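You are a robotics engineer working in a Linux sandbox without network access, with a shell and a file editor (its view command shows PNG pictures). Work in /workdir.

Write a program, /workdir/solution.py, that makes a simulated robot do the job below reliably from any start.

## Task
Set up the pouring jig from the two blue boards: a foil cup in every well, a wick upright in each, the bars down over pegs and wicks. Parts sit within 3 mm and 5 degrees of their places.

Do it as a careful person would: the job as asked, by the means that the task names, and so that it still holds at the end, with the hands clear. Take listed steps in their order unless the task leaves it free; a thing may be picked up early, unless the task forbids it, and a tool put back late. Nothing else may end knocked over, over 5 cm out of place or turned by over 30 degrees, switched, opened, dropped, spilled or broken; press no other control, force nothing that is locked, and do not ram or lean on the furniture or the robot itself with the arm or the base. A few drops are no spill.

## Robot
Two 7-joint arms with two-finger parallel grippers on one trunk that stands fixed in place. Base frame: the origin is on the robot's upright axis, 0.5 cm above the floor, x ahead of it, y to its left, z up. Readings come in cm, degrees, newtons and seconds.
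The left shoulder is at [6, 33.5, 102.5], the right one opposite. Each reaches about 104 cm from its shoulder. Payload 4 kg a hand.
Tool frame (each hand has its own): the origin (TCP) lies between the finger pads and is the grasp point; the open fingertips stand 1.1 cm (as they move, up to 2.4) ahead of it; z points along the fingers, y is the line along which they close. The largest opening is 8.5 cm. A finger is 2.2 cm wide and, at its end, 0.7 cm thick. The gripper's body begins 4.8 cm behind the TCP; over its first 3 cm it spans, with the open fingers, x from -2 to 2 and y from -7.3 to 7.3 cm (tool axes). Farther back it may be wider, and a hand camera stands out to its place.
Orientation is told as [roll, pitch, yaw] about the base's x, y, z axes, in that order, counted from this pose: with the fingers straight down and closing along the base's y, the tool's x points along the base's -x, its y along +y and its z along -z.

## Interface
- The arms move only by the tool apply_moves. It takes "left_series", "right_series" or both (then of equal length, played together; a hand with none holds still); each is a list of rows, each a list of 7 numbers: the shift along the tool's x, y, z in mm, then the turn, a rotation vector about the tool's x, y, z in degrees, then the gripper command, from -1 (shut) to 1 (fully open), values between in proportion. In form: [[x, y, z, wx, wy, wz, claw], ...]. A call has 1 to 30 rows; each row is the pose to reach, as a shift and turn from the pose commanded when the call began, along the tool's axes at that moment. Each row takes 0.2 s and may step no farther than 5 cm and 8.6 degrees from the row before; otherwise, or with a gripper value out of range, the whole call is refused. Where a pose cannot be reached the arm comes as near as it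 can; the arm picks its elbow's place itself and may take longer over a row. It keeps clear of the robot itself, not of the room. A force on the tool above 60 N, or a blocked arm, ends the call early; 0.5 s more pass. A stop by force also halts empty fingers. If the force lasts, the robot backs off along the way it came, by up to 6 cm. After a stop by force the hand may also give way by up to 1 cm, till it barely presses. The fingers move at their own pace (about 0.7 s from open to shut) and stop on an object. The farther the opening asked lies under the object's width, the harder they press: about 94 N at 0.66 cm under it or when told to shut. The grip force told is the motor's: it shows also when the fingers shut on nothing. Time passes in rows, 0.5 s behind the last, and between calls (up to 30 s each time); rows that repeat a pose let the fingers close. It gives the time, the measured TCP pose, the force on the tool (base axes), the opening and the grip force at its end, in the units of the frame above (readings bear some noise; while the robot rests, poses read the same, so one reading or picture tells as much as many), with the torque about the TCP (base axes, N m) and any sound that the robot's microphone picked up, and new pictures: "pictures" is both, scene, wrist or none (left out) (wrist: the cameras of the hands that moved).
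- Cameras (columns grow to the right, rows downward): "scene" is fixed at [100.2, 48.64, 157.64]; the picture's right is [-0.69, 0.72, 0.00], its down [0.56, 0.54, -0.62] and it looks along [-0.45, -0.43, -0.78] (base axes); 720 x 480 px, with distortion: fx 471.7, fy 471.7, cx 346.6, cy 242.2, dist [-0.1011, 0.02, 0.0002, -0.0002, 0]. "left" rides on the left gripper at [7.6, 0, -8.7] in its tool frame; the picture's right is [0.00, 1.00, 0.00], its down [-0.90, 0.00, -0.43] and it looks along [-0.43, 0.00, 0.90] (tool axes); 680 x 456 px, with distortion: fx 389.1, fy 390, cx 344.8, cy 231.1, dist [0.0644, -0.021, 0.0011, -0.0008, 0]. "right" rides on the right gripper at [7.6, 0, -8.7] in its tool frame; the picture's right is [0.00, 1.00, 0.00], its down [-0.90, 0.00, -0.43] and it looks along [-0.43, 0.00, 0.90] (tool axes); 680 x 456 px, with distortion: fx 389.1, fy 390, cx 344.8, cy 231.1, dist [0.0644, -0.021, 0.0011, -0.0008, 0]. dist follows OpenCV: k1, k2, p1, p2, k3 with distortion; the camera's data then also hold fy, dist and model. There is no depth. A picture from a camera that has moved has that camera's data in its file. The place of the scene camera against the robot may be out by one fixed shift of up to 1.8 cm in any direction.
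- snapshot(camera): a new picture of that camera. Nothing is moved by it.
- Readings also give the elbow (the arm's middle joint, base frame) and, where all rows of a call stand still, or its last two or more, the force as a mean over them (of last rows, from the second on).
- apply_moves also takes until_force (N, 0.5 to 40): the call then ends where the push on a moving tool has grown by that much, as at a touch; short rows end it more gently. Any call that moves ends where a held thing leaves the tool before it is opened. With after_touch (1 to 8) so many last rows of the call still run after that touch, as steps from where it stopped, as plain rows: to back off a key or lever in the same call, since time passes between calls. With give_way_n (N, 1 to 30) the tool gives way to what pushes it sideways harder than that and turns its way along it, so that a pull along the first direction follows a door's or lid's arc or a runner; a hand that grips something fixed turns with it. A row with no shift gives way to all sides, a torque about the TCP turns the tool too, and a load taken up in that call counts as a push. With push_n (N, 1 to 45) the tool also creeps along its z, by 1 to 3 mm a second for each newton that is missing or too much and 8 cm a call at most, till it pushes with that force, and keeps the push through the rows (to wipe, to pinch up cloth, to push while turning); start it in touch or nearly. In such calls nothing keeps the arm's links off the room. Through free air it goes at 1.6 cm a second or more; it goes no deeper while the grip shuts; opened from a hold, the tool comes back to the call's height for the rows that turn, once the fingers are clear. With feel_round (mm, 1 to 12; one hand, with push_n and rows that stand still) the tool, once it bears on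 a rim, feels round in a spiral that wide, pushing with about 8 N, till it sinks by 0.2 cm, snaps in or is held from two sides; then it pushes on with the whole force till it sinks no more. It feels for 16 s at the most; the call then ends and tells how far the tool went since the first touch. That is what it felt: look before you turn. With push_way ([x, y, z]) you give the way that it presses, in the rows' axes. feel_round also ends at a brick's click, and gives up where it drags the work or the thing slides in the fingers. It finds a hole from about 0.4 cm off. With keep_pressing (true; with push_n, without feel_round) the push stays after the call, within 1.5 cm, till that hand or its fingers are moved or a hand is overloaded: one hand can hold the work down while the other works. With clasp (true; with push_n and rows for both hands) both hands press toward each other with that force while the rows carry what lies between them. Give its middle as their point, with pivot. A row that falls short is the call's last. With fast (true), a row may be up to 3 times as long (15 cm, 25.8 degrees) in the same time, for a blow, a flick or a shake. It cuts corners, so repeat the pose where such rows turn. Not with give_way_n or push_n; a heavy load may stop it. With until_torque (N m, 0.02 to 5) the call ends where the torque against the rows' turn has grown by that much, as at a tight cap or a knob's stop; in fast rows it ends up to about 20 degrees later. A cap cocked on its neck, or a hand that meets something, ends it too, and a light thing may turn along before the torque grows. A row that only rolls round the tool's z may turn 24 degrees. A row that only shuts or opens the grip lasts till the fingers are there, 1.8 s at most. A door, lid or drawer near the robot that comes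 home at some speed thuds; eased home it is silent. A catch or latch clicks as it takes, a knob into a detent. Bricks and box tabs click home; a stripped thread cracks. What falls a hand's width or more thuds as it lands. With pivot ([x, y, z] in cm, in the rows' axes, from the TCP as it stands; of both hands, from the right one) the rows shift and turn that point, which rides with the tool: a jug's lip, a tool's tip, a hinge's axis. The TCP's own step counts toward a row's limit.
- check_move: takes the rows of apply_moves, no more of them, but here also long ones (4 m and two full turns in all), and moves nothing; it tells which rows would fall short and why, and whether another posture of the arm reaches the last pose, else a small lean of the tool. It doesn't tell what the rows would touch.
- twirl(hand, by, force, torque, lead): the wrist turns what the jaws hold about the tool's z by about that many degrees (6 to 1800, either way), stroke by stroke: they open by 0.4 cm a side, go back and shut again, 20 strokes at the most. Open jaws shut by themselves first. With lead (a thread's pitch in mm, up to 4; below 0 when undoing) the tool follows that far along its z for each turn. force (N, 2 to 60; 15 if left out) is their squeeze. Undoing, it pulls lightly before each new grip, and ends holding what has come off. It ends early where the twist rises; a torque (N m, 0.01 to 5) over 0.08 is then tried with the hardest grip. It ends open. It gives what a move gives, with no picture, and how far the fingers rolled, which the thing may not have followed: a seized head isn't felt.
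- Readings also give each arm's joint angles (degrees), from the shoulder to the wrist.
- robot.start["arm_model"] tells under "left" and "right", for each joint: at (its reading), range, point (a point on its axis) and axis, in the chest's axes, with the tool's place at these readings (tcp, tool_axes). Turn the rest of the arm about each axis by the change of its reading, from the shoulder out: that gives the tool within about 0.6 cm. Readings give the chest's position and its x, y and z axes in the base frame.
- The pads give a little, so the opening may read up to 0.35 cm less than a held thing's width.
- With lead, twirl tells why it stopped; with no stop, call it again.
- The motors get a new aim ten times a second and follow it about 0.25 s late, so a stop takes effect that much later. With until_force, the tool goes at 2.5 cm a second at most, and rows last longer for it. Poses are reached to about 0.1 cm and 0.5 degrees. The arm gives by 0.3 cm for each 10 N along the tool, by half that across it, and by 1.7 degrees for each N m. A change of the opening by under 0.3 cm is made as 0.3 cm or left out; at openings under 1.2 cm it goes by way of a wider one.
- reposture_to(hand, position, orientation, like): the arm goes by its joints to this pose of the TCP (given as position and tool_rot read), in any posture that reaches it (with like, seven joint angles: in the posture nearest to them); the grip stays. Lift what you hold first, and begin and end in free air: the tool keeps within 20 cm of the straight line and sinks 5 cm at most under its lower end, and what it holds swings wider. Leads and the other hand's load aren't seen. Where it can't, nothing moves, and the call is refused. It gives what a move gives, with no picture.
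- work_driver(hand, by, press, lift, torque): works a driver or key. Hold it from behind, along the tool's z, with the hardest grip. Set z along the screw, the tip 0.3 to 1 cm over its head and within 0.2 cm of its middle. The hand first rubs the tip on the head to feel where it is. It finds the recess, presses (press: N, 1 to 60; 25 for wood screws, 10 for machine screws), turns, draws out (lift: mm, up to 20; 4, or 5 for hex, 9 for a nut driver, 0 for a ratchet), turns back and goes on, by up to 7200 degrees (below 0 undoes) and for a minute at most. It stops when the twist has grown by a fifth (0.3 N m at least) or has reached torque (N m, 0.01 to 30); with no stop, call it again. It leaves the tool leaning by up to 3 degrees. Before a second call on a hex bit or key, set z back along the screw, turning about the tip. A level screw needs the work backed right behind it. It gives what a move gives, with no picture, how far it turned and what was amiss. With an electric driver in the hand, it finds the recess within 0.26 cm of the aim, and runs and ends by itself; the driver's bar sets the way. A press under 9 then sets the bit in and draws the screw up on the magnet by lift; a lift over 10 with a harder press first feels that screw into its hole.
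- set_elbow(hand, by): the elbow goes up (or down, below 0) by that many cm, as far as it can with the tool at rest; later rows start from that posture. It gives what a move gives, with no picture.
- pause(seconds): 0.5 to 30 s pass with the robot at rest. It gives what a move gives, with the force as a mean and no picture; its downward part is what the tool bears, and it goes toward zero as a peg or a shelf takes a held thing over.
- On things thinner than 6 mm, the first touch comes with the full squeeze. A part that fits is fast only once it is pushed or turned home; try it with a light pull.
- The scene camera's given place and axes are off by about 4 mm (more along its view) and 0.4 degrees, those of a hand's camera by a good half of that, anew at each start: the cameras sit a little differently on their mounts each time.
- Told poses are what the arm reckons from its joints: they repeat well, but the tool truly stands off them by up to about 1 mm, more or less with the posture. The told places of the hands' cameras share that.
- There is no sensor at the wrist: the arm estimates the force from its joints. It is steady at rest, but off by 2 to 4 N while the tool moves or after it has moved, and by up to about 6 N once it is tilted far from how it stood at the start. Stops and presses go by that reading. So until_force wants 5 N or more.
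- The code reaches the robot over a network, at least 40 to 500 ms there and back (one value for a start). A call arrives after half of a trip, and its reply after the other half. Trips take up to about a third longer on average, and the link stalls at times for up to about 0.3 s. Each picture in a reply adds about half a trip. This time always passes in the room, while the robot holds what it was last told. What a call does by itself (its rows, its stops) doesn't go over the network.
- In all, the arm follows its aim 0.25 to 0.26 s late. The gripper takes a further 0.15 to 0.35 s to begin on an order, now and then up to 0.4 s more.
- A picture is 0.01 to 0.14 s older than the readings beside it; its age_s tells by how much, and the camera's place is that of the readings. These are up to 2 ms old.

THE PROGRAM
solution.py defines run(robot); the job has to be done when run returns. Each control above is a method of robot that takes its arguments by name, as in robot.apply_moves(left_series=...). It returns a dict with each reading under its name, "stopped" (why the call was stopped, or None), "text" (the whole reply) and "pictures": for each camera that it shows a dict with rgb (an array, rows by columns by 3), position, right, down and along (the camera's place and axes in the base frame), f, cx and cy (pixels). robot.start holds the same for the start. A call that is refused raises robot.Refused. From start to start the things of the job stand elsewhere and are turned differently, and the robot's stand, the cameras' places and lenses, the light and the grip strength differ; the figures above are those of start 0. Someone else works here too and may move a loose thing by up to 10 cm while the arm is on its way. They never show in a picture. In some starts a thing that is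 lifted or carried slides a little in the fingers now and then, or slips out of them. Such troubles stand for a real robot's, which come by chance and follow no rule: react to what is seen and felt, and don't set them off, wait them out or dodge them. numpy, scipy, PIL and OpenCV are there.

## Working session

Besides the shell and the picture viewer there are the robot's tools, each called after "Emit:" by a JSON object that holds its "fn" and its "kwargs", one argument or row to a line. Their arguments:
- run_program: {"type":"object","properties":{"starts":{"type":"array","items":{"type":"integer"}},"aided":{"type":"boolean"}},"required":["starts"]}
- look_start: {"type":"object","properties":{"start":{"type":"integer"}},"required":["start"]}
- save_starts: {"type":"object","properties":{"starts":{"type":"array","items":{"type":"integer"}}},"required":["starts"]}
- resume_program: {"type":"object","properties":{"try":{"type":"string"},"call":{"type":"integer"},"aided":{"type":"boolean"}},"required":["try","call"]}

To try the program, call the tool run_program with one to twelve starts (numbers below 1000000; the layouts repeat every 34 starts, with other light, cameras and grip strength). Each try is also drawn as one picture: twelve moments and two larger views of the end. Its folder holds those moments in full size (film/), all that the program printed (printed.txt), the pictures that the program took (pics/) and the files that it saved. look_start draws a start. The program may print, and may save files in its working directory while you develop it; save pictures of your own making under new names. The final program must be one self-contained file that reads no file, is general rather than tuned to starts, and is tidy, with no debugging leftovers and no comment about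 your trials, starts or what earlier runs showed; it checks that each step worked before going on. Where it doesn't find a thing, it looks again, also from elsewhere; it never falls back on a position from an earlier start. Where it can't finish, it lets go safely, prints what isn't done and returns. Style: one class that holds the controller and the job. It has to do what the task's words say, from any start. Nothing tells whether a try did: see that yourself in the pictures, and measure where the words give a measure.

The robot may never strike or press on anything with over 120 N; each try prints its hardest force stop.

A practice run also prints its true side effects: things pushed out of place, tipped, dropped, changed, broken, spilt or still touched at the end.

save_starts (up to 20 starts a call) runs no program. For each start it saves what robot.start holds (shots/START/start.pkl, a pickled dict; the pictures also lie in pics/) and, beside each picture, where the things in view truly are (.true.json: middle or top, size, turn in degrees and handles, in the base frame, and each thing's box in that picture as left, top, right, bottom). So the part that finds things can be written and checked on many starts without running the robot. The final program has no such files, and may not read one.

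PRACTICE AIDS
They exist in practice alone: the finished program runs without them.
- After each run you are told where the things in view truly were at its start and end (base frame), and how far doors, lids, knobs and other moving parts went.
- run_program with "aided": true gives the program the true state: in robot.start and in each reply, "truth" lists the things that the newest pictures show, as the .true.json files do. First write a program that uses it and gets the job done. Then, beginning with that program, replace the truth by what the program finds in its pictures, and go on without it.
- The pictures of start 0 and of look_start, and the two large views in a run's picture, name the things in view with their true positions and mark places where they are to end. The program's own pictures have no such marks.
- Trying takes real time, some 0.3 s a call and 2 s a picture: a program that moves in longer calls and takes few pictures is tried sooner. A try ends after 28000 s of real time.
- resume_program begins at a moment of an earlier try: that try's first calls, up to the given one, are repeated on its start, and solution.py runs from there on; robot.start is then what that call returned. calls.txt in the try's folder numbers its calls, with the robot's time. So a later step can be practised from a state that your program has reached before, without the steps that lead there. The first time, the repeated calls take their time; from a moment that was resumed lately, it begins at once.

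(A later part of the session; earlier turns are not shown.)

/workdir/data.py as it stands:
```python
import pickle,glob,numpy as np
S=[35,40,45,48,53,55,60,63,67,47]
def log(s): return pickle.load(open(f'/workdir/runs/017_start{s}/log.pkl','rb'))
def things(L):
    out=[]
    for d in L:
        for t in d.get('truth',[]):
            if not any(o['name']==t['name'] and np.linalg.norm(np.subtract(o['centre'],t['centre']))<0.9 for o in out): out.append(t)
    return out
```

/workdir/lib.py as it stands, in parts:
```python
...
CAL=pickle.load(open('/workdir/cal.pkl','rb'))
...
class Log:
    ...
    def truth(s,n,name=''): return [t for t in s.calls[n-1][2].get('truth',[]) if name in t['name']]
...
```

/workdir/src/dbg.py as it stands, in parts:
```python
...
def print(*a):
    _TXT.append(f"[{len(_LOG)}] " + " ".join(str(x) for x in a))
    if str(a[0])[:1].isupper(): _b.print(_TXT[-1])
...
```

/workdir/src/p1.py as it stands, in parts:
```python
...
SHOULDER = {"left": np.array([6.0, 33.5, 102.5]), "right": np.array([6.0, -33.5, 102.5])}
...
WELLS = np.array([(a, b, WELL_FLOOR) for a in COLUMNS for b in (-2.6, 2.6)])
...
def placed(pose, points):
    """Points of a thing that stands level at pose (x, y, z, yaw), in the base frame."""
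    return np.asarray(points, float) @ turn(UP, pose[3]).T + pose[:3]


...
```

```bash
cd /workdir && cat src/p2.py src/p3.py src/p4.py
```

```text
# ---------------------------------------------------------------- finding cups

def circle(axes, count):
    """Unit vectors all round each of these axes."""
    first = unit(np.cross(axes, [0.8, 0.5, 0.01]))
    angles = np.linspace(0, 2 * np.pi, count, endpoint=False)[:, None]
    return first[..., None, :] * np.cos(angles) + np.cross(axes, first)[..., None, :] * np.sin(angles)


def leaning(tilts, count):
    """Directions at these tilts from upright, count of them all round for each."""
    return np.array([turn(UP, 360 * k / count) @ turn([0, 1, 0], tilt) @ UP
                     for tilt in tilts for k in range(count if tilt else 1)])


def peaks(score, grid, least, apart, most):
    """The highest points of a map that lie well apart."""
    score, found = score.copy(), []
    while len(found) < most and score.max() > least:
        found.append(grid.reshape(-1, 3)[score.argmax()])
        score[np.linalg.norm(grid - found[-1], axis=-1) < apart] = least
    return found


def rim_scores(view, middles, axes):
    """How clearly a pale rim shows for each middle and axis, and the part of it that is in sight."""
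    base, spokes = middles.mean(0), circle(axes, 20)
    shifts = (project(view, middles) - project(view, base))[:, None, None].astype(np.float32)
    inner, outer = (shifts + project(view, base + (CUP_RADIUS + d) * spokes).astype(np.float32) for d in (-0.15, 0.2))
    free = sample(view.free, outer)
    drop = np.clip((sample(view.pale, inner) - sample(view.pale, outer)) / 0.3, -0.5, 1)
    return (drop * free).mean(2), free.mean(2)


def fit_cup(views, cup):
    """Refines a cup's rim; its score is the part of the rim that lies on edges."""
    rim, axis = cup.middle + cup.axis * CUP_HEIGHT / 2, cup.axis
    for reach in (0.3, 0.2, 0.15):
        spokes, marks = circle(axis, 48), []
        for view in views:
            pixels, across, cuts = cross_cuts(view, rim + CUP_RADIUS * spokes, np.cross(axis, spokes), reach)
            pale = cv2.GaussianBlur(np.exp(sample(view.pale, cuts)), (9, 1), 1.4)
            outward = np.sign(((pixels - project(view, rim)) * across).sum(1))[:, None]
            shift, drop = crest((pale[:, :-2] - pale[:, 2:]) * outward)
            marks.append((pixels + across * shift[:, None] / 2, across, drop > 0.02 * pale.mean(1),
                          sample(view.free, cuts).min(1) > 0.99))

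        def misses(x):
            points = rim + x[:3] + (CUP_RADIUS + x[5]) * (spokes + np.cross(x[3:5] @ spokes[[0, 12]], spokes))
            return np.concatenate([((project(v, points) - pixels) * across).sum(1)[sharp & free] / scale_at(v, rim)
                                   for v, (pixels, across, sharp, free) in zip(views, marks)]) * 15
        state = robust_fit(misses, np.zeros(6), 0.8, [1, 1, 10, 60, 60, 2000])
        score = (np.abs(misses(state)) < 1.2).sum() / max(sum(m[3].sum() for m in marks), 60)
        rim, axis = rim + state[:3], unit(axis + np.cross(state[3:5] @ spokes[[0, 12]], axis))
    return thing_at(rim - axis * CUP_HEIGHT / 2, swing(axis), score)


def search_cups(views, table, middle, half):
    """All cups that stand mouth up in that area."""
    step = 0.3
    grid = level_grid([*middle[:2], table + 2.0], half, step)
    spokes = circle(UP, 24)
    kernel = stamp(np.concatenate([spokes * r for r in (0.6, 1.3, 3.0)]), np.repeat([1, 1, -2], 24) / 48, step)
    blobs, seen = 0.0, 0.3
    for view in views:
        pixels = project(view, grid)
        free = sample(view.free, pixels)
        blobs, seen = blobs + free * slide(sample(view.pale, pixels), kernel), seen + free
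    axes, cups = leaning((0, 15, 26), 12), []
    for spot in peaks(blobs / seen, grid, 0.2, 3.0, 36):
        middles = np.concatenate([level_grid(spot + [0, 0, z], (1.2, 1.2), 0.2).reshape(-1, 3)
                                  for z in np.arange(-0.4, 1.7, 0.4)])
        score, free = np.sum([rim_scores(v, middles, axes) for v in views], 0)
        score = score / np.maximum(free, 1.5)
        where, which = np.unravel_index(score.argmax(), score.shape)
        if score.max() > 0.65:
            cup = fit_cup(views, thing_at(middles[where] - axes[which] * CUP_HEIGHT / 2, swing(axes[which])))
            cups.append(thing_at(cup.middle, cup.axes, (cup.score + score.max()) / 2))
    return best_apart(cups, 0.69, 2.0)


# ---------------------------------------------------------------- finding wicks

def wick_on(foot, axis, score):
    return thing_at(foot + axis * WICK_LENGTH / 2, swing(axis), score)


def foot_of(wick):
    return wick.middle - wick.axis * WICK_LENGTH / 2


def agreement(views, images, points):
    """The mean of the views' images at these points; low where under three views see them."""
    pixels = [project(v, points) for v in views]
    frees = [sample(v.free, p) for v, p in zip(views, pixels)]
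    return sum(sample(i, p) * f for i, p, f in zip(images, pixels, frees)) / np.maximum(sum(frees), min(len(views), 2.5))


def band(image, size):
    """What stands out in an image at about that radius in pixels."""
    return cv2.GaussianBlur(image, (0, 0), 0.5 * size) - cv2.GaussianBlur(image, (0, 0), 1.3 * size)


def stem_marks(view, points, axis, reach, pale):
    """The middle of a thin line across each point: pixels, directions, contrast, and which are in sight.

    With pale, only a line that is paler than both its sides counts.
    """
    pixels, across, cuts = cross_cuts(view, points, axis, reach)
    aside = across[:, None] * (0.17 * scale_at(view, points.mean(0)) + 2)
    image = view.pale[..., None] if pale else view.log
    middle, one, other = (cv2.GaussianBlur(sample(image, cuts + k * aside), (9, 1), 1.5) for k in (0, 1, -1))
    if pale:
        shift, height = crest(np.exp(middle) - (np.exp(one) + np.exp(other)) / 2)
        contrast = middle - np.maximum(one, other)
    else:
        stands_out = np.linalg.norm(middle - (one + other) / 2, axis=2)
        contrast = stands_out - np.linalg.norm(one - other, axis=2) / 2
        shift, height = crest(stands_out + contrast)
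    contrast = contrast[np.arange(len(points)), np.round(shift + (cuts.shape[1] - 1) / 2).astype(int)] * (height > 0)
    side_on = np.linalg.norm(np.cross(unit(points - view.eye), axis), axis=1) > 0.2
    return pixels + across * shift[:, None] / 2, across, contrast, side_on & (sample(view.free, cuts).min(1) > 0.99)


def fit_standing(views, foot, reaches=(0.2, 0.12)):
    """Refines the place of an upright wick by its tab, stem and tip; the score is the part that agrees."""
    spokes = circle(UP, 16)
    tab, stem = TAB_RADIUS * spokes + 0.04 * UP, np.linspace(1.2, 3.1, 10)[:, None] * UP
    shape = np.concatenate([tab, stem, np.tile(UP * (WICK_LENGTH - 0.05), (10, 1))])
    for reach in reaches:
        marks = []
        for view in views:
            rim, rim_across, sharp = find_edges(view, foot + tab, np.cross(UP, spokes), reach)
            line, line_across, contrast, side_on = stem_marks(view, foot + stem, UP, reach, False)
            dot, bright = find_spot(view, view.pale, foot + shape[-1], 0.13, reach)
            marks.append((np.concatenate([rim, line, np.tile(dot, (10, 1))]),
                          np.concatenate([rim_across, line_across, np.tile(np.eye(2), (5, 1))]),
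                          np.r_[sharp, contrast > 0.05, [bright > 0.02] * 10],
                          np.r_[[True] * 16, side_on, [True] * 10] & in_sight(view, foot + shape)))

        def misses(x):
            return np.concatenate([((project(v, foot + [*x, 0] + shape) - pixels) * across).sum(1)[good & seen]
                                   * 16 / max(scale_at(v, foot), 16) for v, (pixels, across, good, seen) in zip(views, marks)])
        foot = foot + [*robust_fit(misses, np.zeros(2), 0.6, 1.0), 0]
    return wick_on(foot, UP, (np.abs(misses(np.zeros(2))) < 1.2).sum() / max(sum(m[3].sum() for m in marks), 30))


def search_standing(views, level, middle, half):
    """The wicks that stand on a surface at that level: a round tab, and a bright tip right over it."""
    step = 0.1
    grid = level_grid([*middle[:2], level], half, step)
    dots = [cv2.dilate(np.clip(band(v.pale, 0.1 * scale_at(v, grid.mean((0, 1))) + 1) / 0.14, 0, 1), np.ones((2, 2)))
            for v in views]
    tips = agreement(views, dots, grid + UP * (WICK_LENGTH - 0.05))
    frees = [sample(v.free, project(v, grid)) for v in views]
    tabs = sum(ring_scores(v, grid, step, TAB_RADIUS, 0.03) for v in views) / np.maximum(sum(frees), min(len(views), 2.5))
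    return [fit_standing(views, spot) for spot in peaks(tips * np.maximum(tabs, 0), grid, 0.15, 1.0, 14)]


def tab_score(views, foot, axis):
    """How much two spots beside the stem's end differ from what is round them."""
    changes = []
    for view in views:
        aside = unit(np.cross(foot - view.eye, axis) + 1e-9)
        ahead = np.cross(aside, unit(foot - view.eye))
        points = foot + np.array([[side * a * aside + b * ahead for side in (-1, 1)]
                                  for a, b in ((0.42, 0), (0.95, 0), (0.42, 0.85), (0.42, -0.85))])
        if in_sight(view, points).all():
            colours = sample(view.log, project(view, points))
            changes.append(np.minimum(np.linalg.norm(colours[1:] - colours[0], axis=2).min(0) / 0.3, 1).mean())
    return np.mean(changes) if changes else 0.0


def fit_lying(views, middle, axis):
    """Refines the line of a stem that lies or leans, then finds its ends and which of them has the tab."""
    along = np.linspace(-1.2, 1.2, 13)[:, None]
    for reach in (0.25, 0.12):
        ways = circle(axis, 4)[:2]
        marks = [stem_marks(v, middle + along * axis, axis, reach, True) for v in views]

        def misses(x):
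            points = middle + x[:2] @ ways + along * (axis + x[2:] @ ways)
            return np.concatenate([((project(v, points) - pixels) * across).sum(1)[seen & (contrast > 0.15)]
                                   for v, (pixels, across, contrast, seen) in zip(views, marks)])
        state = robust_fit(misses, np.zeros(4), 0.6, 3.0)
        middle, axis = middle + state[:2] @ ways, unit(axis + state[2:] @ ways)
    along = np.arange(-4.0, 4.01, 0.05)
    marks = [stem_marks(v, middle + along[:, None] * axis, axis, 0.0, True) for v in views]
    full = [max(np.median(m[2][np.abs(along) < 1.2]), 0.3) for m in marks]
    profile = (sum(np.clip(contrast / f, 0, 1) * seen for f, (_, _, contrast, seen) in zip(full, marks))
               / np.maximum(sum(m[3] for m in marks), min(len(views), 2)))
    best = wick_on(middle, axis, 0.0)
    for way, tip in product((1, -1), np.arange(0.825, 2.6, 0.05)):
        back = tip - way * along
        stem, beyond = (back > 0) & (back < 2.6), (back < -0.2) & (back > -0.9) | (back > WICK_LENGTH + 0.5)
        step = profile[(back > 0) & (back < 0.4)].mean() - profile[(back < 0) & (back > -0.4)].mean()
        foot = middle + way * axis * (tip - WICK_LENGTH)
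        if step > 0.3:
            score = (profile[stem].mean() - profile[beyond].mean() + step + tab_score(views, foot, axis)) / 3
            if score > best.score:
                best = wick_on(foot, way * axis, score)
    return best


def search_lying(views, table, middle, half):
    """The wicks that lie or lean: pale lines of a wick's length on which the views agree."""
    lines, spots = [], []
    for view in views:
        size = 2 * int(0.22 * scale_at(view, np.array([*middle[:2], table])) + 1.5) + 1
        thin = cv2.morphologyEx(view.pale, cv2.MORPH_TOPHAT, cv2.getStructuringElement(cv2.MORPH_ELLIPSE, (size, size)))
        lines.append(cv2.dilate(np.clip(thin / 0.3 - 0.4, 0, 1), np.ones((3, 3))))
    for height in (0.4, 1.2, 2.3, 3.0):
        grid = level_grid([*middle[:2], table + height], half, 0.14)
        agree = cv2.GaussianBlur(agreement(views, lines, grid), (0, 0), 0.8)
        top = (agree > 0.45) & (agree >= cv2.dilate(agree, np.ones((11, 11))))
        spots += zip(agree[top], grid[top])
    axes = np.concatenate([leaning([82], 72), leaning(np.arange(30, 91, 7.5), 48)])
    offsets, guesses = axes[:, None] * np.arange(-2.4, 2.5, 0.4)[:, None], []
    for _, spot in sorted(spots, key=lambda s: -s[0])[:500]:
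        agree = cv2.blur(agreement(views, lines, spot + offsets) * (spot[2] + offsets[..., 2] > table), (7, 1))[:, 3:-3]
        which, where = np.unravel_index(agree.argmax(), agree.shape)
        guesses.append(Record(score=agree.max(), middle=spot + offsets[which, where + 3], axis=axes[which]))
    return [fit_lying(views, guess.middle, guess.axis) for guess in best_apart(guesses, 0.55, 0.5)[:80]]


def best_apart(things, least, apart):
    """The things that score that much, best first, without those that are near a better one."""
    kept = []
    for thing in sorted(things, key=lambda t: -t.score):
        if thing.score > least and all(distance(thing, other) > apart for other in kept):
            kept.append(thing)
    return kept


def fit_wick(views, wick):
    return fit_standing(views, foot_of(wick)) if tilt_of(wick.axis) < 5 else fit_lying(views, wick.middle, wick.axis)


def search_wicks(views, table, middle, half):
    """All loose wicks in that area, the clearest first."""
    wicks = [w for level in (0.0, BOARD_TOP, JIG_TOP) for w in search_standing(views, table + level, middle, half)]
    for wick in search_lying(views, table, middle, half):
        if -0.45 < wick.axis[2] < 0.96 and foot_of(wick)[2] - TAB_RADIUS * np.hypot(*wick.axis[:2]) > table - 0.3:
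            wicks.append(wick)
    return best_apart(wicks, 0.62, 0.9)


# ---------------------------------------------------------------- finding bars

def axes_along(way):
    """The axes of a bar that lies along that way with its holes upright."""
    across = unit(np.cross(UP, way))
    return np.stack([unit(way), across, np.cross(unit(way), across)], 1)


def fit_bar(views, bar, stiffness=(1, 1, 1, 1000, 1, 1), reaches=(0.25, 0.15, 0.1)):
    """Refines a bar's pose by the edges of its top; the score is the part of them that agrees."""
    middle, axes = bar.middle, bar.axes
    points, normals = outline(BAR_HALF, BAR_HALF[2], 0.35)
    spokes = circle(UP, 12)
    points = np.concatenate([points] + [HOLE_RADIUS * spokes + [x, 0, BAR_HALF[2]] for x in BAR_HOLES])
    tangents = np.cross(UP, np.concatenate([normals] + [spokes] * 4))

    def moved(x):
        return middle + axes @ x[:3], axes @ Rotation.from_rotvec(x[3:] / BAR_HALF[0]).as_matrix()
    for reach in reaches:
        marks = [find_edges(v, middle + points @ axes.T, tangents @ axes.T, reach) for v in views]

        def misses(x):
            centre, turned = moved(x)
            return np.concatenate([((project(v, centre + points @ turned.T) - pixels) * across).sum(1)[good]
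                                   for v, (pixels, across, good) in zip(views, marks)])
        middle, axes = moved(robust_fit(misses, np.zeros(6), 0.6, stiffness))
    seen = sum(in_sight(v, middle + points @ axes.T).sum() for v in views)
    return thing_at(middle, axes, (np.abs(misses(np.zeros(6))) < 1.3).sum() / max(seen, 60))


def search_bars(views, table, middle, half):
    """All loose bars in that area: four dark holes in a row."""
    scales = [scale_at(v, np.array([*middle[:2], table + 2.0])) for v in views]
    dark = [np.clip(-band(v.log[..., 0], 0.4 * scale) / 0.4, 0, 1.5) for v, scale in zip(views, scales)]
    grids = np.array([level_grid([*middle[:2], table + z], half, 0.15) for z in np.arange(0.65, 4.6, 0.4)])
    agree = np.array([agreement(views, dark, grid) for grid in grids])
    holes = peaks(agree.max(0), np.take_along_axis(grids, agree.argmax(0)[None, ..., None], 0)[0], 0.35, 1.2, 60)
    guesses = []
    for (one, other), (a, b) in product(permutations(holes, 2), ((0, 3), (0, 2))):
        if abs(np.linalg.norm(other - one) - BAR_HOLES[b] + BAR_HOLES[a]) < 0.25:
            way = unit(other - one)
            row = one + np.outer(np.subtract(BAR_HOLES, BAR_HOLES[a]), way)
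            score = np.sqrt(agreement(views, dark, row)).mean() - agreement(views, dark, np.r_[row + way, row - way]).mean()
            guesses.append(thing_at(row.mean(0) - 0.2 * UP, axes_along(way), score))
    return best_apart([fit_bar(views, g) for g in best_apart(guesses, 0.55, 0.5)[:24]], 0.6, 1.2)
```

```bash
cd /workdir && cat src/dbg.py build.py sub.py lib.py t7.py truth.py; ls runs | tail -20; nproc
```

```text
import pickle as _pk, builtins as _b, traceback as _tb
_LOG = []; _TXT = []
def print(*a):
    _TXT.append(f"[{len(_LOG)}] " + " ".join(str(x) for x in a))
    if str(a[0])[:1].isupper(): _b.print(_TXT[-1])
class _Proxy:
    def __init__(s, r): s.r = r; s.start = r.start; s.Refused = r.Refused
    def __getattr__(s, n):
        def f(**k):
            o = getattr(s.r, n)(**k)
            d = dict(o); d['pictures'] = {c: {**p, 'rgb': None} for c, p in (o.get('pictures') or {}).items()}
            _LOG.append((n, k, d))
            if o.get('stopped'): print('stop', o['stopped'])
            return o
        return f
_JOB = []
_init = JigSetter.__init__
def _keep(s, r): _JOB.append(s); _init(s, r)
JigSetter.__init__ = _keep
def run(robot):
    try: MAIN
    except Exception: _b.print(_tb.format_exc()[-1500:])
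    finally:
        _pk.dump(({k: v for k, v in robot.start.items() if k != 'pictures'}, _LOG), open('log.pkl', 'wb')); open('notes.txt', 'w').write('\n'.join(_TXT) + '\n')
        _pk.dump((_JOB[0].camera, _JOB[0].jig, _JOB[0].board), open('setup.pkl', 'wb'))
import glob,sys,os
s=''.join(open(f).read() for f in sorted(glob.glob('/workdir/src/p[0-9].py')))
mode=sys.argv[1] if len(sys.argv)>1 else 'dbg'
if mode=='final': s=''.join(l for l in s.splitlines(True) if '# DEBUG' not in l)
else:
    if mode!='dbg': s+=open(f'/workdir/src/{mode}.py').read()
    s+=open('/workdir/src/dbg.py').read().replace('MAIN','JigSetter(_Proxy(robot)).run()' if mode=='dbg' else 'experiment(_Proxy(robot))')
open('/workdir/solution.py','w').write(s); compile(s,'solution.py','exec'); print(len(s.splitlines()),'lines')
def sub(f,*pairs):
    s=open('/workdir/src/'+f+'.py').read()
    for a,b in pairs:
        assert a in s,(f,a); s=s.replace(a,b)
    open('/workdir/src/'+f+'.py','w').write(s)
def put(f,name,text):
    """replace def `name` (function or method) by text"""
    import re
    s=open('/workdir/src/'+f+'.py').read()
    m=re.search(r'^( *)def '+name+r'\(',s,re.M); ind=len(m.group(1))
    e=re.search(r'\n\n+(?= {0,%d}\S)'%ind,s[m.start():])
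    end=m.start()+e.start() if e else len(s.rstrip())
    open('/workdir/src/'+f+'.py','w').write(s[:m.start()]+text.strip('\n')+s[end:])
import glob,pickle,time
exec(''.join(open(f).read() for f in sorted(glob.glob('/workdir/src/p[0-9].py'))))
from data import *; from mont import mont
np.set_printoptions(precision=2,suppress=True,linewidth=200)
CAL=pickle.load(open('/workdir/cal.pkl','rb'))
def views_of(s,L,tag,h=HANDS): return [make_view(d['pictures'][d['cam']],8.5,CAL[s][d['cam']]) for d in L if d['tag']==tag and d['cam'] in h]
def bgr(v): return np.ascontiguousarray(v.rgb[...,::-1].astype(np.uint8))
def draw(im,v,P,col=(0,0,255),closed=False,k=1): cv2.polylines(im,[np.round(((project(v,P)+.5)*k-.5)*16).astype(np.int32)],closed,col,1,cv2.LINE_AA,4)
def crop(v,P,r=3.2,n=220,im=None):
    p=project(v,P); k=n/(2*r*scale_at(v,P)); M=np.array([[k,0,n/2-k*p[0]],[0,k,n/2-k*p[1]]])
    return cv2.warpAffine(bgr(v) if im is None else im,M,(n,n),flags=cv2.INTER_CUBIC),M
def dots(im,M,v,P,col=(0,0,255)):
    for p in project(v,np.reshape(P,(-1,3))): cv2.circle(im,tuple(int(round(a)) for a in M@[*p,1]),1,col,-1)
def grey(a,lo,hi): return cv2.cvtColor(np.clip((a-lo)/(hi-lo)*255,0,255).astype(np.uint8),cv2.COLOR_GRAY2BGR)
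import builtins,os
class Log:
    def __init__(s,d):
        s.d=sorted(glob.glob(f'/workdir/runs/*{d}'))[-1]; s.start,s.calls=pickle.load(open(s.d+'/log.pkl','rb')); F=sorted(glob.glob(s.d+'/pics/*.png'),key=lambda f:int(os.path.basename(f).split('_')[0])); s.files=dict(zip(s.shots()[::-1],F[::-1]))
    def reply(s,n):
        d=dict(s.calls[n-1][2]); d['pictures']={c:{**p,'rgb':cv2.imread(s.files[n])[...,::-1].copy()} for c,p in d['pictures'].items()}; return d
    def shots(s,a=0,b=9999): return [i+1 for i,c in enumerate(s.calls) if c[0]=='snapshot' and a<=i+1<=b]
    def state(s,n):
        while n>0 and s.calls[n-1][0]=='snapshot': n-=1
        return s.calls[n-1][2] if n else s.start
    def truth(s,n,name=''): return [t for t in s.calls[n-1][2].get('truth',[]) if name in t['name']]
    def setup(s):
        f=s.d+'/setup.pkl'
        if not os.path.exists(f):
            j=JigSetter(Replay(s,True)); j.get_bearings(); pickle.dump((j.camera,j.jig,j.board),open(f,'wb'))
        s.camera,s.jig,s.board=pickle.load(open(f,'rb')); return s
    def view(s,n):
        (h,p),=s.reply(n)['pictures'].items(); return make_view(p,s.state(n)[h+'_gripper_width'],s.camera[h])
    def views(s,a,b): return [s.view(n) for n in s.shots(a,b)]
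    def seat(s,kind,i): return JigSetter.seat(s,kind,i)
class Replay:
    class Refused(Exception): pass
    def __init__(s,L,loose=False): s.L=L; s.start=L.start; s.n=0
    def __getattr__(s,name):
        def f(**k):
            s.n+=1; assert s.L.calls[s.n-1][0]==name,(s.n,name); return s.L.reply(s.n)
        return f
from lib import *
import sys
class Fake(JigSetter):
    def __init__(s): s.failed=[]; s.held=None; s.loose={k:[] for k in ('cup','wick','bar')}; s.seated={k:set() for k in s.loose}
d=lambda h,p:(round(tilt_of(-p[1][:,2])),round(twist_of(h,p)))
for s in ([int(a) for a in sys.argv[1:]] or S):
    L=log(s); j=Fake(); j.jig={h:CAL[s]['jig'+h] for h in HANDS}; j.board=dict(zip(HANDS,CAL[s]['boards'])); j.table=z=j.jig['right'][2]
    V=views_of(s,L,'wicks')+views_of(s,L,'bars'); t0=time.time()
    j.loose['cup']=search_cups(views_of(s,L,'cups')+views_of(s,L,'over',['left']),z,j.board['left'],(24,24))
    j.loose['wick']=search_wicks(V,z,j.board['right'],(22,26))[:8]; j.loose['bar']=search_bars(V,z,j.board['right'],(22,26))
    print(s,[len(v) for v in j.loose.values()])
    for kind in (CUP,WICK,BAR):
        o=[]
        for i,p in enumerate(sorted(j.loose[kind.name],key=lambda p:tilt_of(p.axis)>10)):
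            try:
                if kind is WICK and tilt_of(p.axis)>10: t1=time.time(); j.plan_righting(p); o.append(round(time.time()-t1))
                else: a,b=j.plan_transfer(kind,p,j.seat(kind,i)); o.append('%d,%d>%d,%d'%(*d(kind.hand,a),*d(kind.hand,b)))
            except RuntimeError as e: o.append('FAIL')
            j.loose[kind.name]=[q for q in j.loose[kind.name] if q is not p]; j.seated[kind.name].add(i)
        print('  ',*o)
import json,glob,pickle,sys
def truth(s):
    out=[]
    for c in ('scene','left','right'):
        for t in json.load(open(f'/workdir/shots/{s}/pics/000_{c}.true.json'))['things']:
            if not any(o['name']==t['name'] and o['centre']==t['centre'] for o in out): out.append(t)
    return out
if __name__=='__main__':
  for s in range(34):
    T=truth(s)
    d=pickle.load(open(f'shots/{s}/start.pkl','rb'))
    from collections import Counter
    j=[t for t in T if 'jig' in t['name']][0]
    print(s,dict(Counter(t['name'] for t in T)),j['centre'],j['size'],j['yaw'],j['foot_top_z'],'cam',d['pictures']['scene']['position'],'L',d['left_position'],'R',d['right_position'])
    print('    tilts',[(t['name'][-4:],t['tilt']) for t in T if t['tilt']>0], set((t['name'][-4:],tuple(t['size'])) for t in T))
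012_start3
012_start38
012_start4
013_start38
013_start4
014_start4
015_start4
016_start0
017_start35
017_start40
017_start45
017_start47
017_start48
017_start53
017_start55
017_start60
017_start63
017_start67
018_start40
018_start45
2
```

View /workdir/start0/pics/000_scene.png

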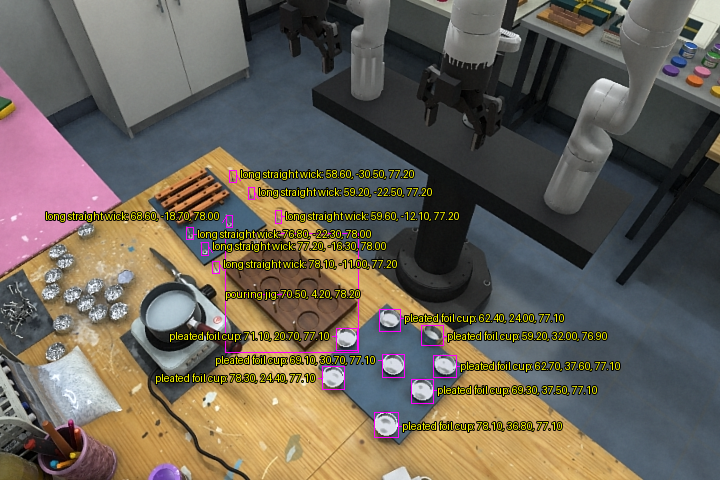

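```bash
cd /workdir && ls runs/018_start40 runs/018_start40/film; cat runs/018_start40/notes.txt | cut -c1-200 | head -120
```

```text
runs/018_start40:
calls.txt
film
film.png
log.pkl
notes.txt
pics
printed.txt
setup.pkl
solution.py

runs/018_start40/film:
00_0s.png
01_41s.png
02_67s.png
03_106s.png
04_136s.png
05_195s.png
06_243s.png
07_336s.png
08_426s.png
09_586s.png
10_685s.png
11_782s.png
[52] sits cup 0 5 [ 0.04 -0.01 -1.42] 2.7 0.98
[52] sits cup 1 5 [ 0.16  0.07 -1.01] 10.1 0.55
[52] sits cup 2 5 [ 0.02 -0.01 -1.44] 1.7 0.9
[52] sits cup 3 5 [-0.01 -0.01 -1.43] 1.4 0.91
[52] sits cup 4 5 [ 0.02  0.03 -1.42] 3.4 0.9
[52] sits cup 5 5 [-0.02  0.02 -1.38] 3.0 0.9
[52] sits cup 6 5 [ 0.01  0.05 -1.39] 4.4 0.87
[52] sits cup 7 5 [ 0.23 -0.16 -0.65] 23.7 0.38
[64] survey cup [([59.1, 25.9, 77.1], 1, 1.0), ([58.4, 17.1, 77.1], 1, 1.0), ([75.1, 35.7, 76.8], 16, 1.0), ([73.8, 18.4, 77.1], 1, 1.0), ([57.5, 37.8, 76.7], 14, 0.99), ([65.6, 25.2, 77.1], 1, 0.99),
[70] approach cup [59.06 25.88 77.11] 0.98 [ 0.03 -0.05  0.04] 0.78 20
[81] sits cup 7 1 [-0.02 -0.03  0.  ] 2.3 0.77
[87] approach cup [58.42 17.11 77.12] 0.98 [ 0.03 -0.03  0.01] 0.78 20
[104] sits cup 6 1 [0.05 0.06 0.08] 0.8 0.68
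[110] approach cup [73.82 18.4  77.11] 0.99 [0.04 0.05 0.07] 0.78 20
[127] sits cup 5 1 [-0.01 -0.02 -0.03] 2.9 0.8
[133] approach cup [65.64 25.22 77.07] 1.0 [-0.06  0.   -0.01] 0.75 20
[144] sits cup 4 1 [0.05 0.01 0.02] 0.6 0.77
[150] approach cup [66.4  17.65 77.12] 0.99 [ 0.   -0.03 -0.02] 0.77 20
[161] sits cup 3 1 [-0.01  0.03  0.01] 0.9 0.8
[167] approach cup [75.12 35.72 76.76] 1.0 [ 0.03 -0.    0.04] 0.8 20
[184] sits cup 2 1 [-0.02  0.1   0.1 ] 0.6 0.77
[190] approach cup [57.53 37.84 76.74] 1.0 [ 0.03 -0.06  0.04] 0.8 20
[201] sits cup 1 1 [-0.05  0.07  0.06] 1.1 0.75
[207] approach cup [65.44 35.76 77.04] 0.99 [ 0.03 -0.04  0.01] 0.8 20
[222] sits cup 0 1 [ 0.07 -0.02  0.05] 1.4 0.75
[232] sits cup 0 5 [ 0.05  0.01 -0.03] 0.7 1.0
[232] sits cup 1 5 [ 0.03  0.08 -0.  ] 0.2 1.0
[232] sits cup 2 5 [-0.03  0.1  -0.  ] 0.6 0.97
[232] sits cup 3 5 [0.09 0.02 0.  ] 0.2 1.0
[232] sits cup 4 5 [ 0.05  0.01 -0.  ] 0.7 1.0
[232] sits cup 5 5 [0.1 0.  0. ] 0.4 1.0
[232] sits cup 6 5 [0.05 0.07 0.  ] 0.4 1.0
[232] sits cup 7 5 [-0.11  0.02  0.01] 0.3 1.0
[243] sits wick 0 5 [0.07 0.13 0.  ] 0.0 0.16
[243] sits wick 1 5 [0.09 0.13 0.  ] 0.0 0.26
[243] sits wick 2 5 [0.25 0.14 0.  ] 0.0 0.19
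[243] sits wick 3 5 [-0.14  0.11  0.  ] 0.0 0.17
[243] sits wick 4 5 [0.09 0.05 0.  ] 0.0 0.22
[243] sits wick 5 5 [-0.05  0.1   0.  ] 0.0 0.18
[243] sits wick 6 5 [ 0.03 -0.03  0.  ] 0.0 0.23
[243] sits wick 7 5 [0.12 0.06 0.  ] 0.0 0.23
[255] survey wick [([64.4, -27.5, 78.1], 0, 0.92), ([66.9, -24.6, 78.1], 0, 0.91), ([51.2, -29.6, 77.3], 0, 0.9), ([70.7, -27.4, 77.3], 0, 0.88), ([71.7, -19.7, 77.3], 0, 0.87), ([57.5, -16.0, 77.3], 
[261] approach wick [ 64.34 -27.49  78.11] 0.94 [-0.01  0.03  0.  ] 0.72 10
[272] sits wick 7 1 [ 0.02 -0.09  0.  ] 0.0 0.5
[278] approach wick [ 66.86 -24.63  78.11] 0.94 [-0.03 -0.    0.  ] 0.92 10
[289] sits wick 6 1 [-0.08 -0.05  0.  ] 0.0 0.47
[295] approach wick [ 51.17 -29.6   77.31] 0.96 [-0.01 -0.    0.  ] 0.92 10
[306] sits wick 5 1 [-0.1  -0.01  0.  ] 0.0 0.58
[312] approach wick [ 70.62 -27.39  77.31] 0.92 [0.02 0.   0.  ] 0.81 10
[323] sits wick 4 1 [-0.12  0.01  0.  ] 0.0 0.44
[329] approach wick [ 71.66 -19.68  77.31] 0.94 [-0.05 -0.04  0.  ] 0.83 10
[340] sits wick 3 1 [-0.02  0.03  0.  ] 0.0 0.53
[346] approach wick [ 57.45 -16.05  77.31] 0.9 [ 0.03 -0.03  0.  ] 0.78 10
[357] sits wick 2 1 [0.03 0.01 0.  ] 0.0 0.33
[363] approach wick [ 53.4  -19.49  78.11] 0.94 [0.04 0.01 0.  ] 0.61 10
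[374] sits wick 1 1 [-0.03 -0.07  0.  ] 0.0 0.69
[378] righting 6.4 [(2, -6), (75, -62)]
[380] approach wick [ 71.78 -32.31  75.97] 0.87 [ 0.07 -0.01 -0.01] 0.86 75
[383] stop stopped in row 8 (right hand): the force on the tool changed by as much as was asked; the commanded pose now lies on the row's line, as far along as the tool got
[397] approach wick [ 58.96 -24.3   78.11] 0.97 [-0.04  0.    0.  ] 0.86 10
[408] sits wick 0 1 [ 0.01 -0.04  0.  ] 0.0 0.61
[419] sits wick 0 5 [0.11 0.02 0.  ] 0.0 0.67
[419] sits wick 1 5 [0.13 0.07 0.  ] 0.0 0.66
[419] sits wick 2 5 [0.05 0.06 0.  ] 0.0 0.63
[419] sits wick 3 5 [0.04 0.06 0.  ] 0.0 0.69
[419] sits wick 4 5 [-0.05  0.01  0.  ] 0.0 0.57
[419] sits wick 5 5 [-0.01  0.01  0.  ] 0.0 0.59
[419] sits wick 6 5 [-0.01 -0.03  0.  ] 0.0 0.74
[419] sits wick 7 5 [ 0.07 -0.02  0.  ] 0.0 0.66
[429] sits bar 0 5 [ 0.06 -0.17  0.13] 0.3 0.29
[429] sits bar 1 5 [ 0.04 -0.02  0.13] 0.8 0.25
[429] sits bar 2 5 [ 0.04 -0.03  0.13] 0.9 0.23
[429] sits bar 3 5 [-0.03  0.05  0.22] 3.7 0.21
[441] survey bar [([60.7, -30.9, 77.5], 0, 0.94), ([60.4, -34.3, 77.5], 0, 0.94), ([60.1, -37.7, 77.5], 0, 0.93), ([59.8, -41.1, 77.5], 0, 0.86)]
[447] approach bar [ 60.71 -30.95  77.57] 0.92 [-0.01 -0.01 -0.09] 0.9 20
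[459] sits bar 3 1 [ 0.    0.01 -0.18] 1.9 0.88
[465] approach bar [ 60.4  -34.33  77.54] 0.88 [-0.07 -0.01 -0.04] 0.91 10
[477] sits bar 2 1 [-0.04 -0.   -0.2 ] 1.0 0.84
[483] approach bar [ 60.05 -37.7   77.51] 0.89 [-0.01 -0.02 -0.03] 0.9 10
[495] sits bar 1 1 [-0.02  0.02 -0.2 ] 0.9 0.83
[501] approach bar [ 59.73 -41.1   77.56] 0.89 [-0.03 -0.   -0.01] 0.94 20
[513] sits bar 0 1 [ 0.03 -0.01 -0.15] 1.6 0.84
[523] sits bar 0 5 [ 0.06  0.   -0.07] 0.2 0.88
[523] sits bar 1 5 [ 0.07 -0.01 -0.05] 0.1 0.89
[523] sits bar 2 5 [ 0.05  0.01 -0.07] 0.1 0.87
[523] sits bar 3 5 [ 0.01 -0.01 -0.07] 0.1 0.83
```

```bash
cd /workdir && cat > t8.py <<'E'
from lib import *
from truth import truth
class Fake(JigSetter):
    def __init__(s): s.failed=[]; s.held=None; s.loose={k:[] for k in ('cup','wick','bar')}; s.seated={k:set() for k in s.loose}
for s in range(34):
    T=truth(s); t=[t for t in T if 'jig' in t['name']][0]
    z=t['centre'][2]-2.75
    jig=np.array([*t['centre'][:2],z,t['yaw']])
    W=placed(jig,WELLS)
    print(s,jig,t['size'][:2],'far L',round(np.linalg.norm((W-SHOULDER['left'])[:,:2],axis=1).max(),1),'R',round(np.linalg.norm((W-SHOULDER['right'])[:,:2],axis=1).max(),1))
print(CAL[53]['jigleft'])
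E
python3 t8.py
```

```text
0 [ 70.5    4.2   75.45 -91.  ] [25.0, 14.2] far L 77.0 R 81.7
1 [ 67.    17.8   75.85 -84.  ] [25.0, 14.2] far L 68.8 R 86.9
2 [ 58.4    3.5   75.75 -87.  ] [25.0, 14.2] far L 67.5 R 71.2
3 [ 63.4   16.6   76.15 -86.  ] [25.0, 14.2] far L 65.7 R 83.7
4 [ 66.3    0.2   75.85 -91.  ] [25.0, 14.2] far L 75.5 R 76.0
5 [ 57.1   13.8   75.15 -95.  ] [25.0, 14.2] far L 60.2 R 77.9
6 [ 65.1   -1.3   75.55 -96.  ] [25.0, 14.2] far L 74.9 R 74.6
7 [ 74.7   11.2   76.85 -86.  ] [25.0, 14.2] far L 78.2 R 88.7
8 [ 63.1    6.5   76.15 -90.  ] [25.0, 14.2] far L 69.6 R 77.0
9 [ 58.3    1.5   76.45 -85.  ] [25.0, 14.2] far L 68.8 R 69.7
10 [ 72.9   15.9   76.65 -89.  ] [25.0, 14.2] far L 74.4 R 90.5
11 [55.8   7.   76.45 59.  ] [25.0, 14.2] far L 60.1 R 73.3
12 [ 64.3    3.5   76.65 -97.  ] [25.0, 14.2] far L 71.4 R 76.7
13 [ 70.6   18.4   75.35 -86.  ] [25.0, 14.2] far L 71.8 R 90.1
14 [ 61.9    1.    76.55 -93.  ] [25.0, 14.2] far L 71.2 R 73.0
15 [57.   11.2  76.25 94.  ] [25.0, 14.2] far L 62.3 R 75.3
16 [ 59.5   12.1   75.15 -87.  ] [25.0, 14.2] far L 64.0 R 77.8
17 [ 72.1    7.6   75.45 -87.  ] [25.0, 14.2] far L 77.3 R 84.6
18 [ 59.8   -1.3   75.75 -93.  ] [25.0, 14.2] far L 70.9 R 69.9
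19 [ 68.3  -14.5   76.05 164.  ] [25.0, 14.2] far L 87.7 R 73.9
20 [ 65.9    9.6   76.85 -93.  ] [25.0, 14.2] far L 70.1 R 81.4
21 [64.1   5.9  75.45 89.  ] [25.0, 14.2] far L 70.6 R 77.5
22 [ 61.2   11.5   76.45 -92.  ] [25.0, 14.2] far L 65.2 R 79.1
23 [ 66.3   -5.7   76.65 -93.  ] [25.0, 14.2] far L 78.8 R 73.0
24 [ 71.    12.5   75.05 -91.  ] [25.0, 14.2] far L 73.7 R 87.0
25 [ 54.2   12.    75.15 -75.  ] [25.0, 14.2] far L 60.5 R 73.0
26 [ 69.4    7.7   75.65 -87.  ] [25.0, 14.2] far L 74.8 R 82.5
27 [ 66.     5.6   75.55 -89.  ] [25.0, 14.2] far L 72.6 R 78.7
28 [ 58.5   11.7   76.25 -86.  ] [25.0, 14.2] far L 63.4 R 76.8
29 [59.4  -0.3  76.25 -6.  ] [25.0, 14.2] far L 72.2 R 71.4
30 [ 65.5   -9.1   76.45 -95.  ] [25.0, 14.2] far L 80.1 R 70.9
31 [ 69.1    5.5   76.75 -85.  ] [25.0, 14.2] far L 75.8 R 80.7
32 [ 68.2   12.1   76.45 -87.  ] [25.0, 14.2] far L 71.8 R 84.3
33 [ 68.8   -2.8   75.65 -91.  ] [25.0, 14.2] far L 79.3 R 76.5
[ 68.27 -14.46  76.02 -16.14]
```

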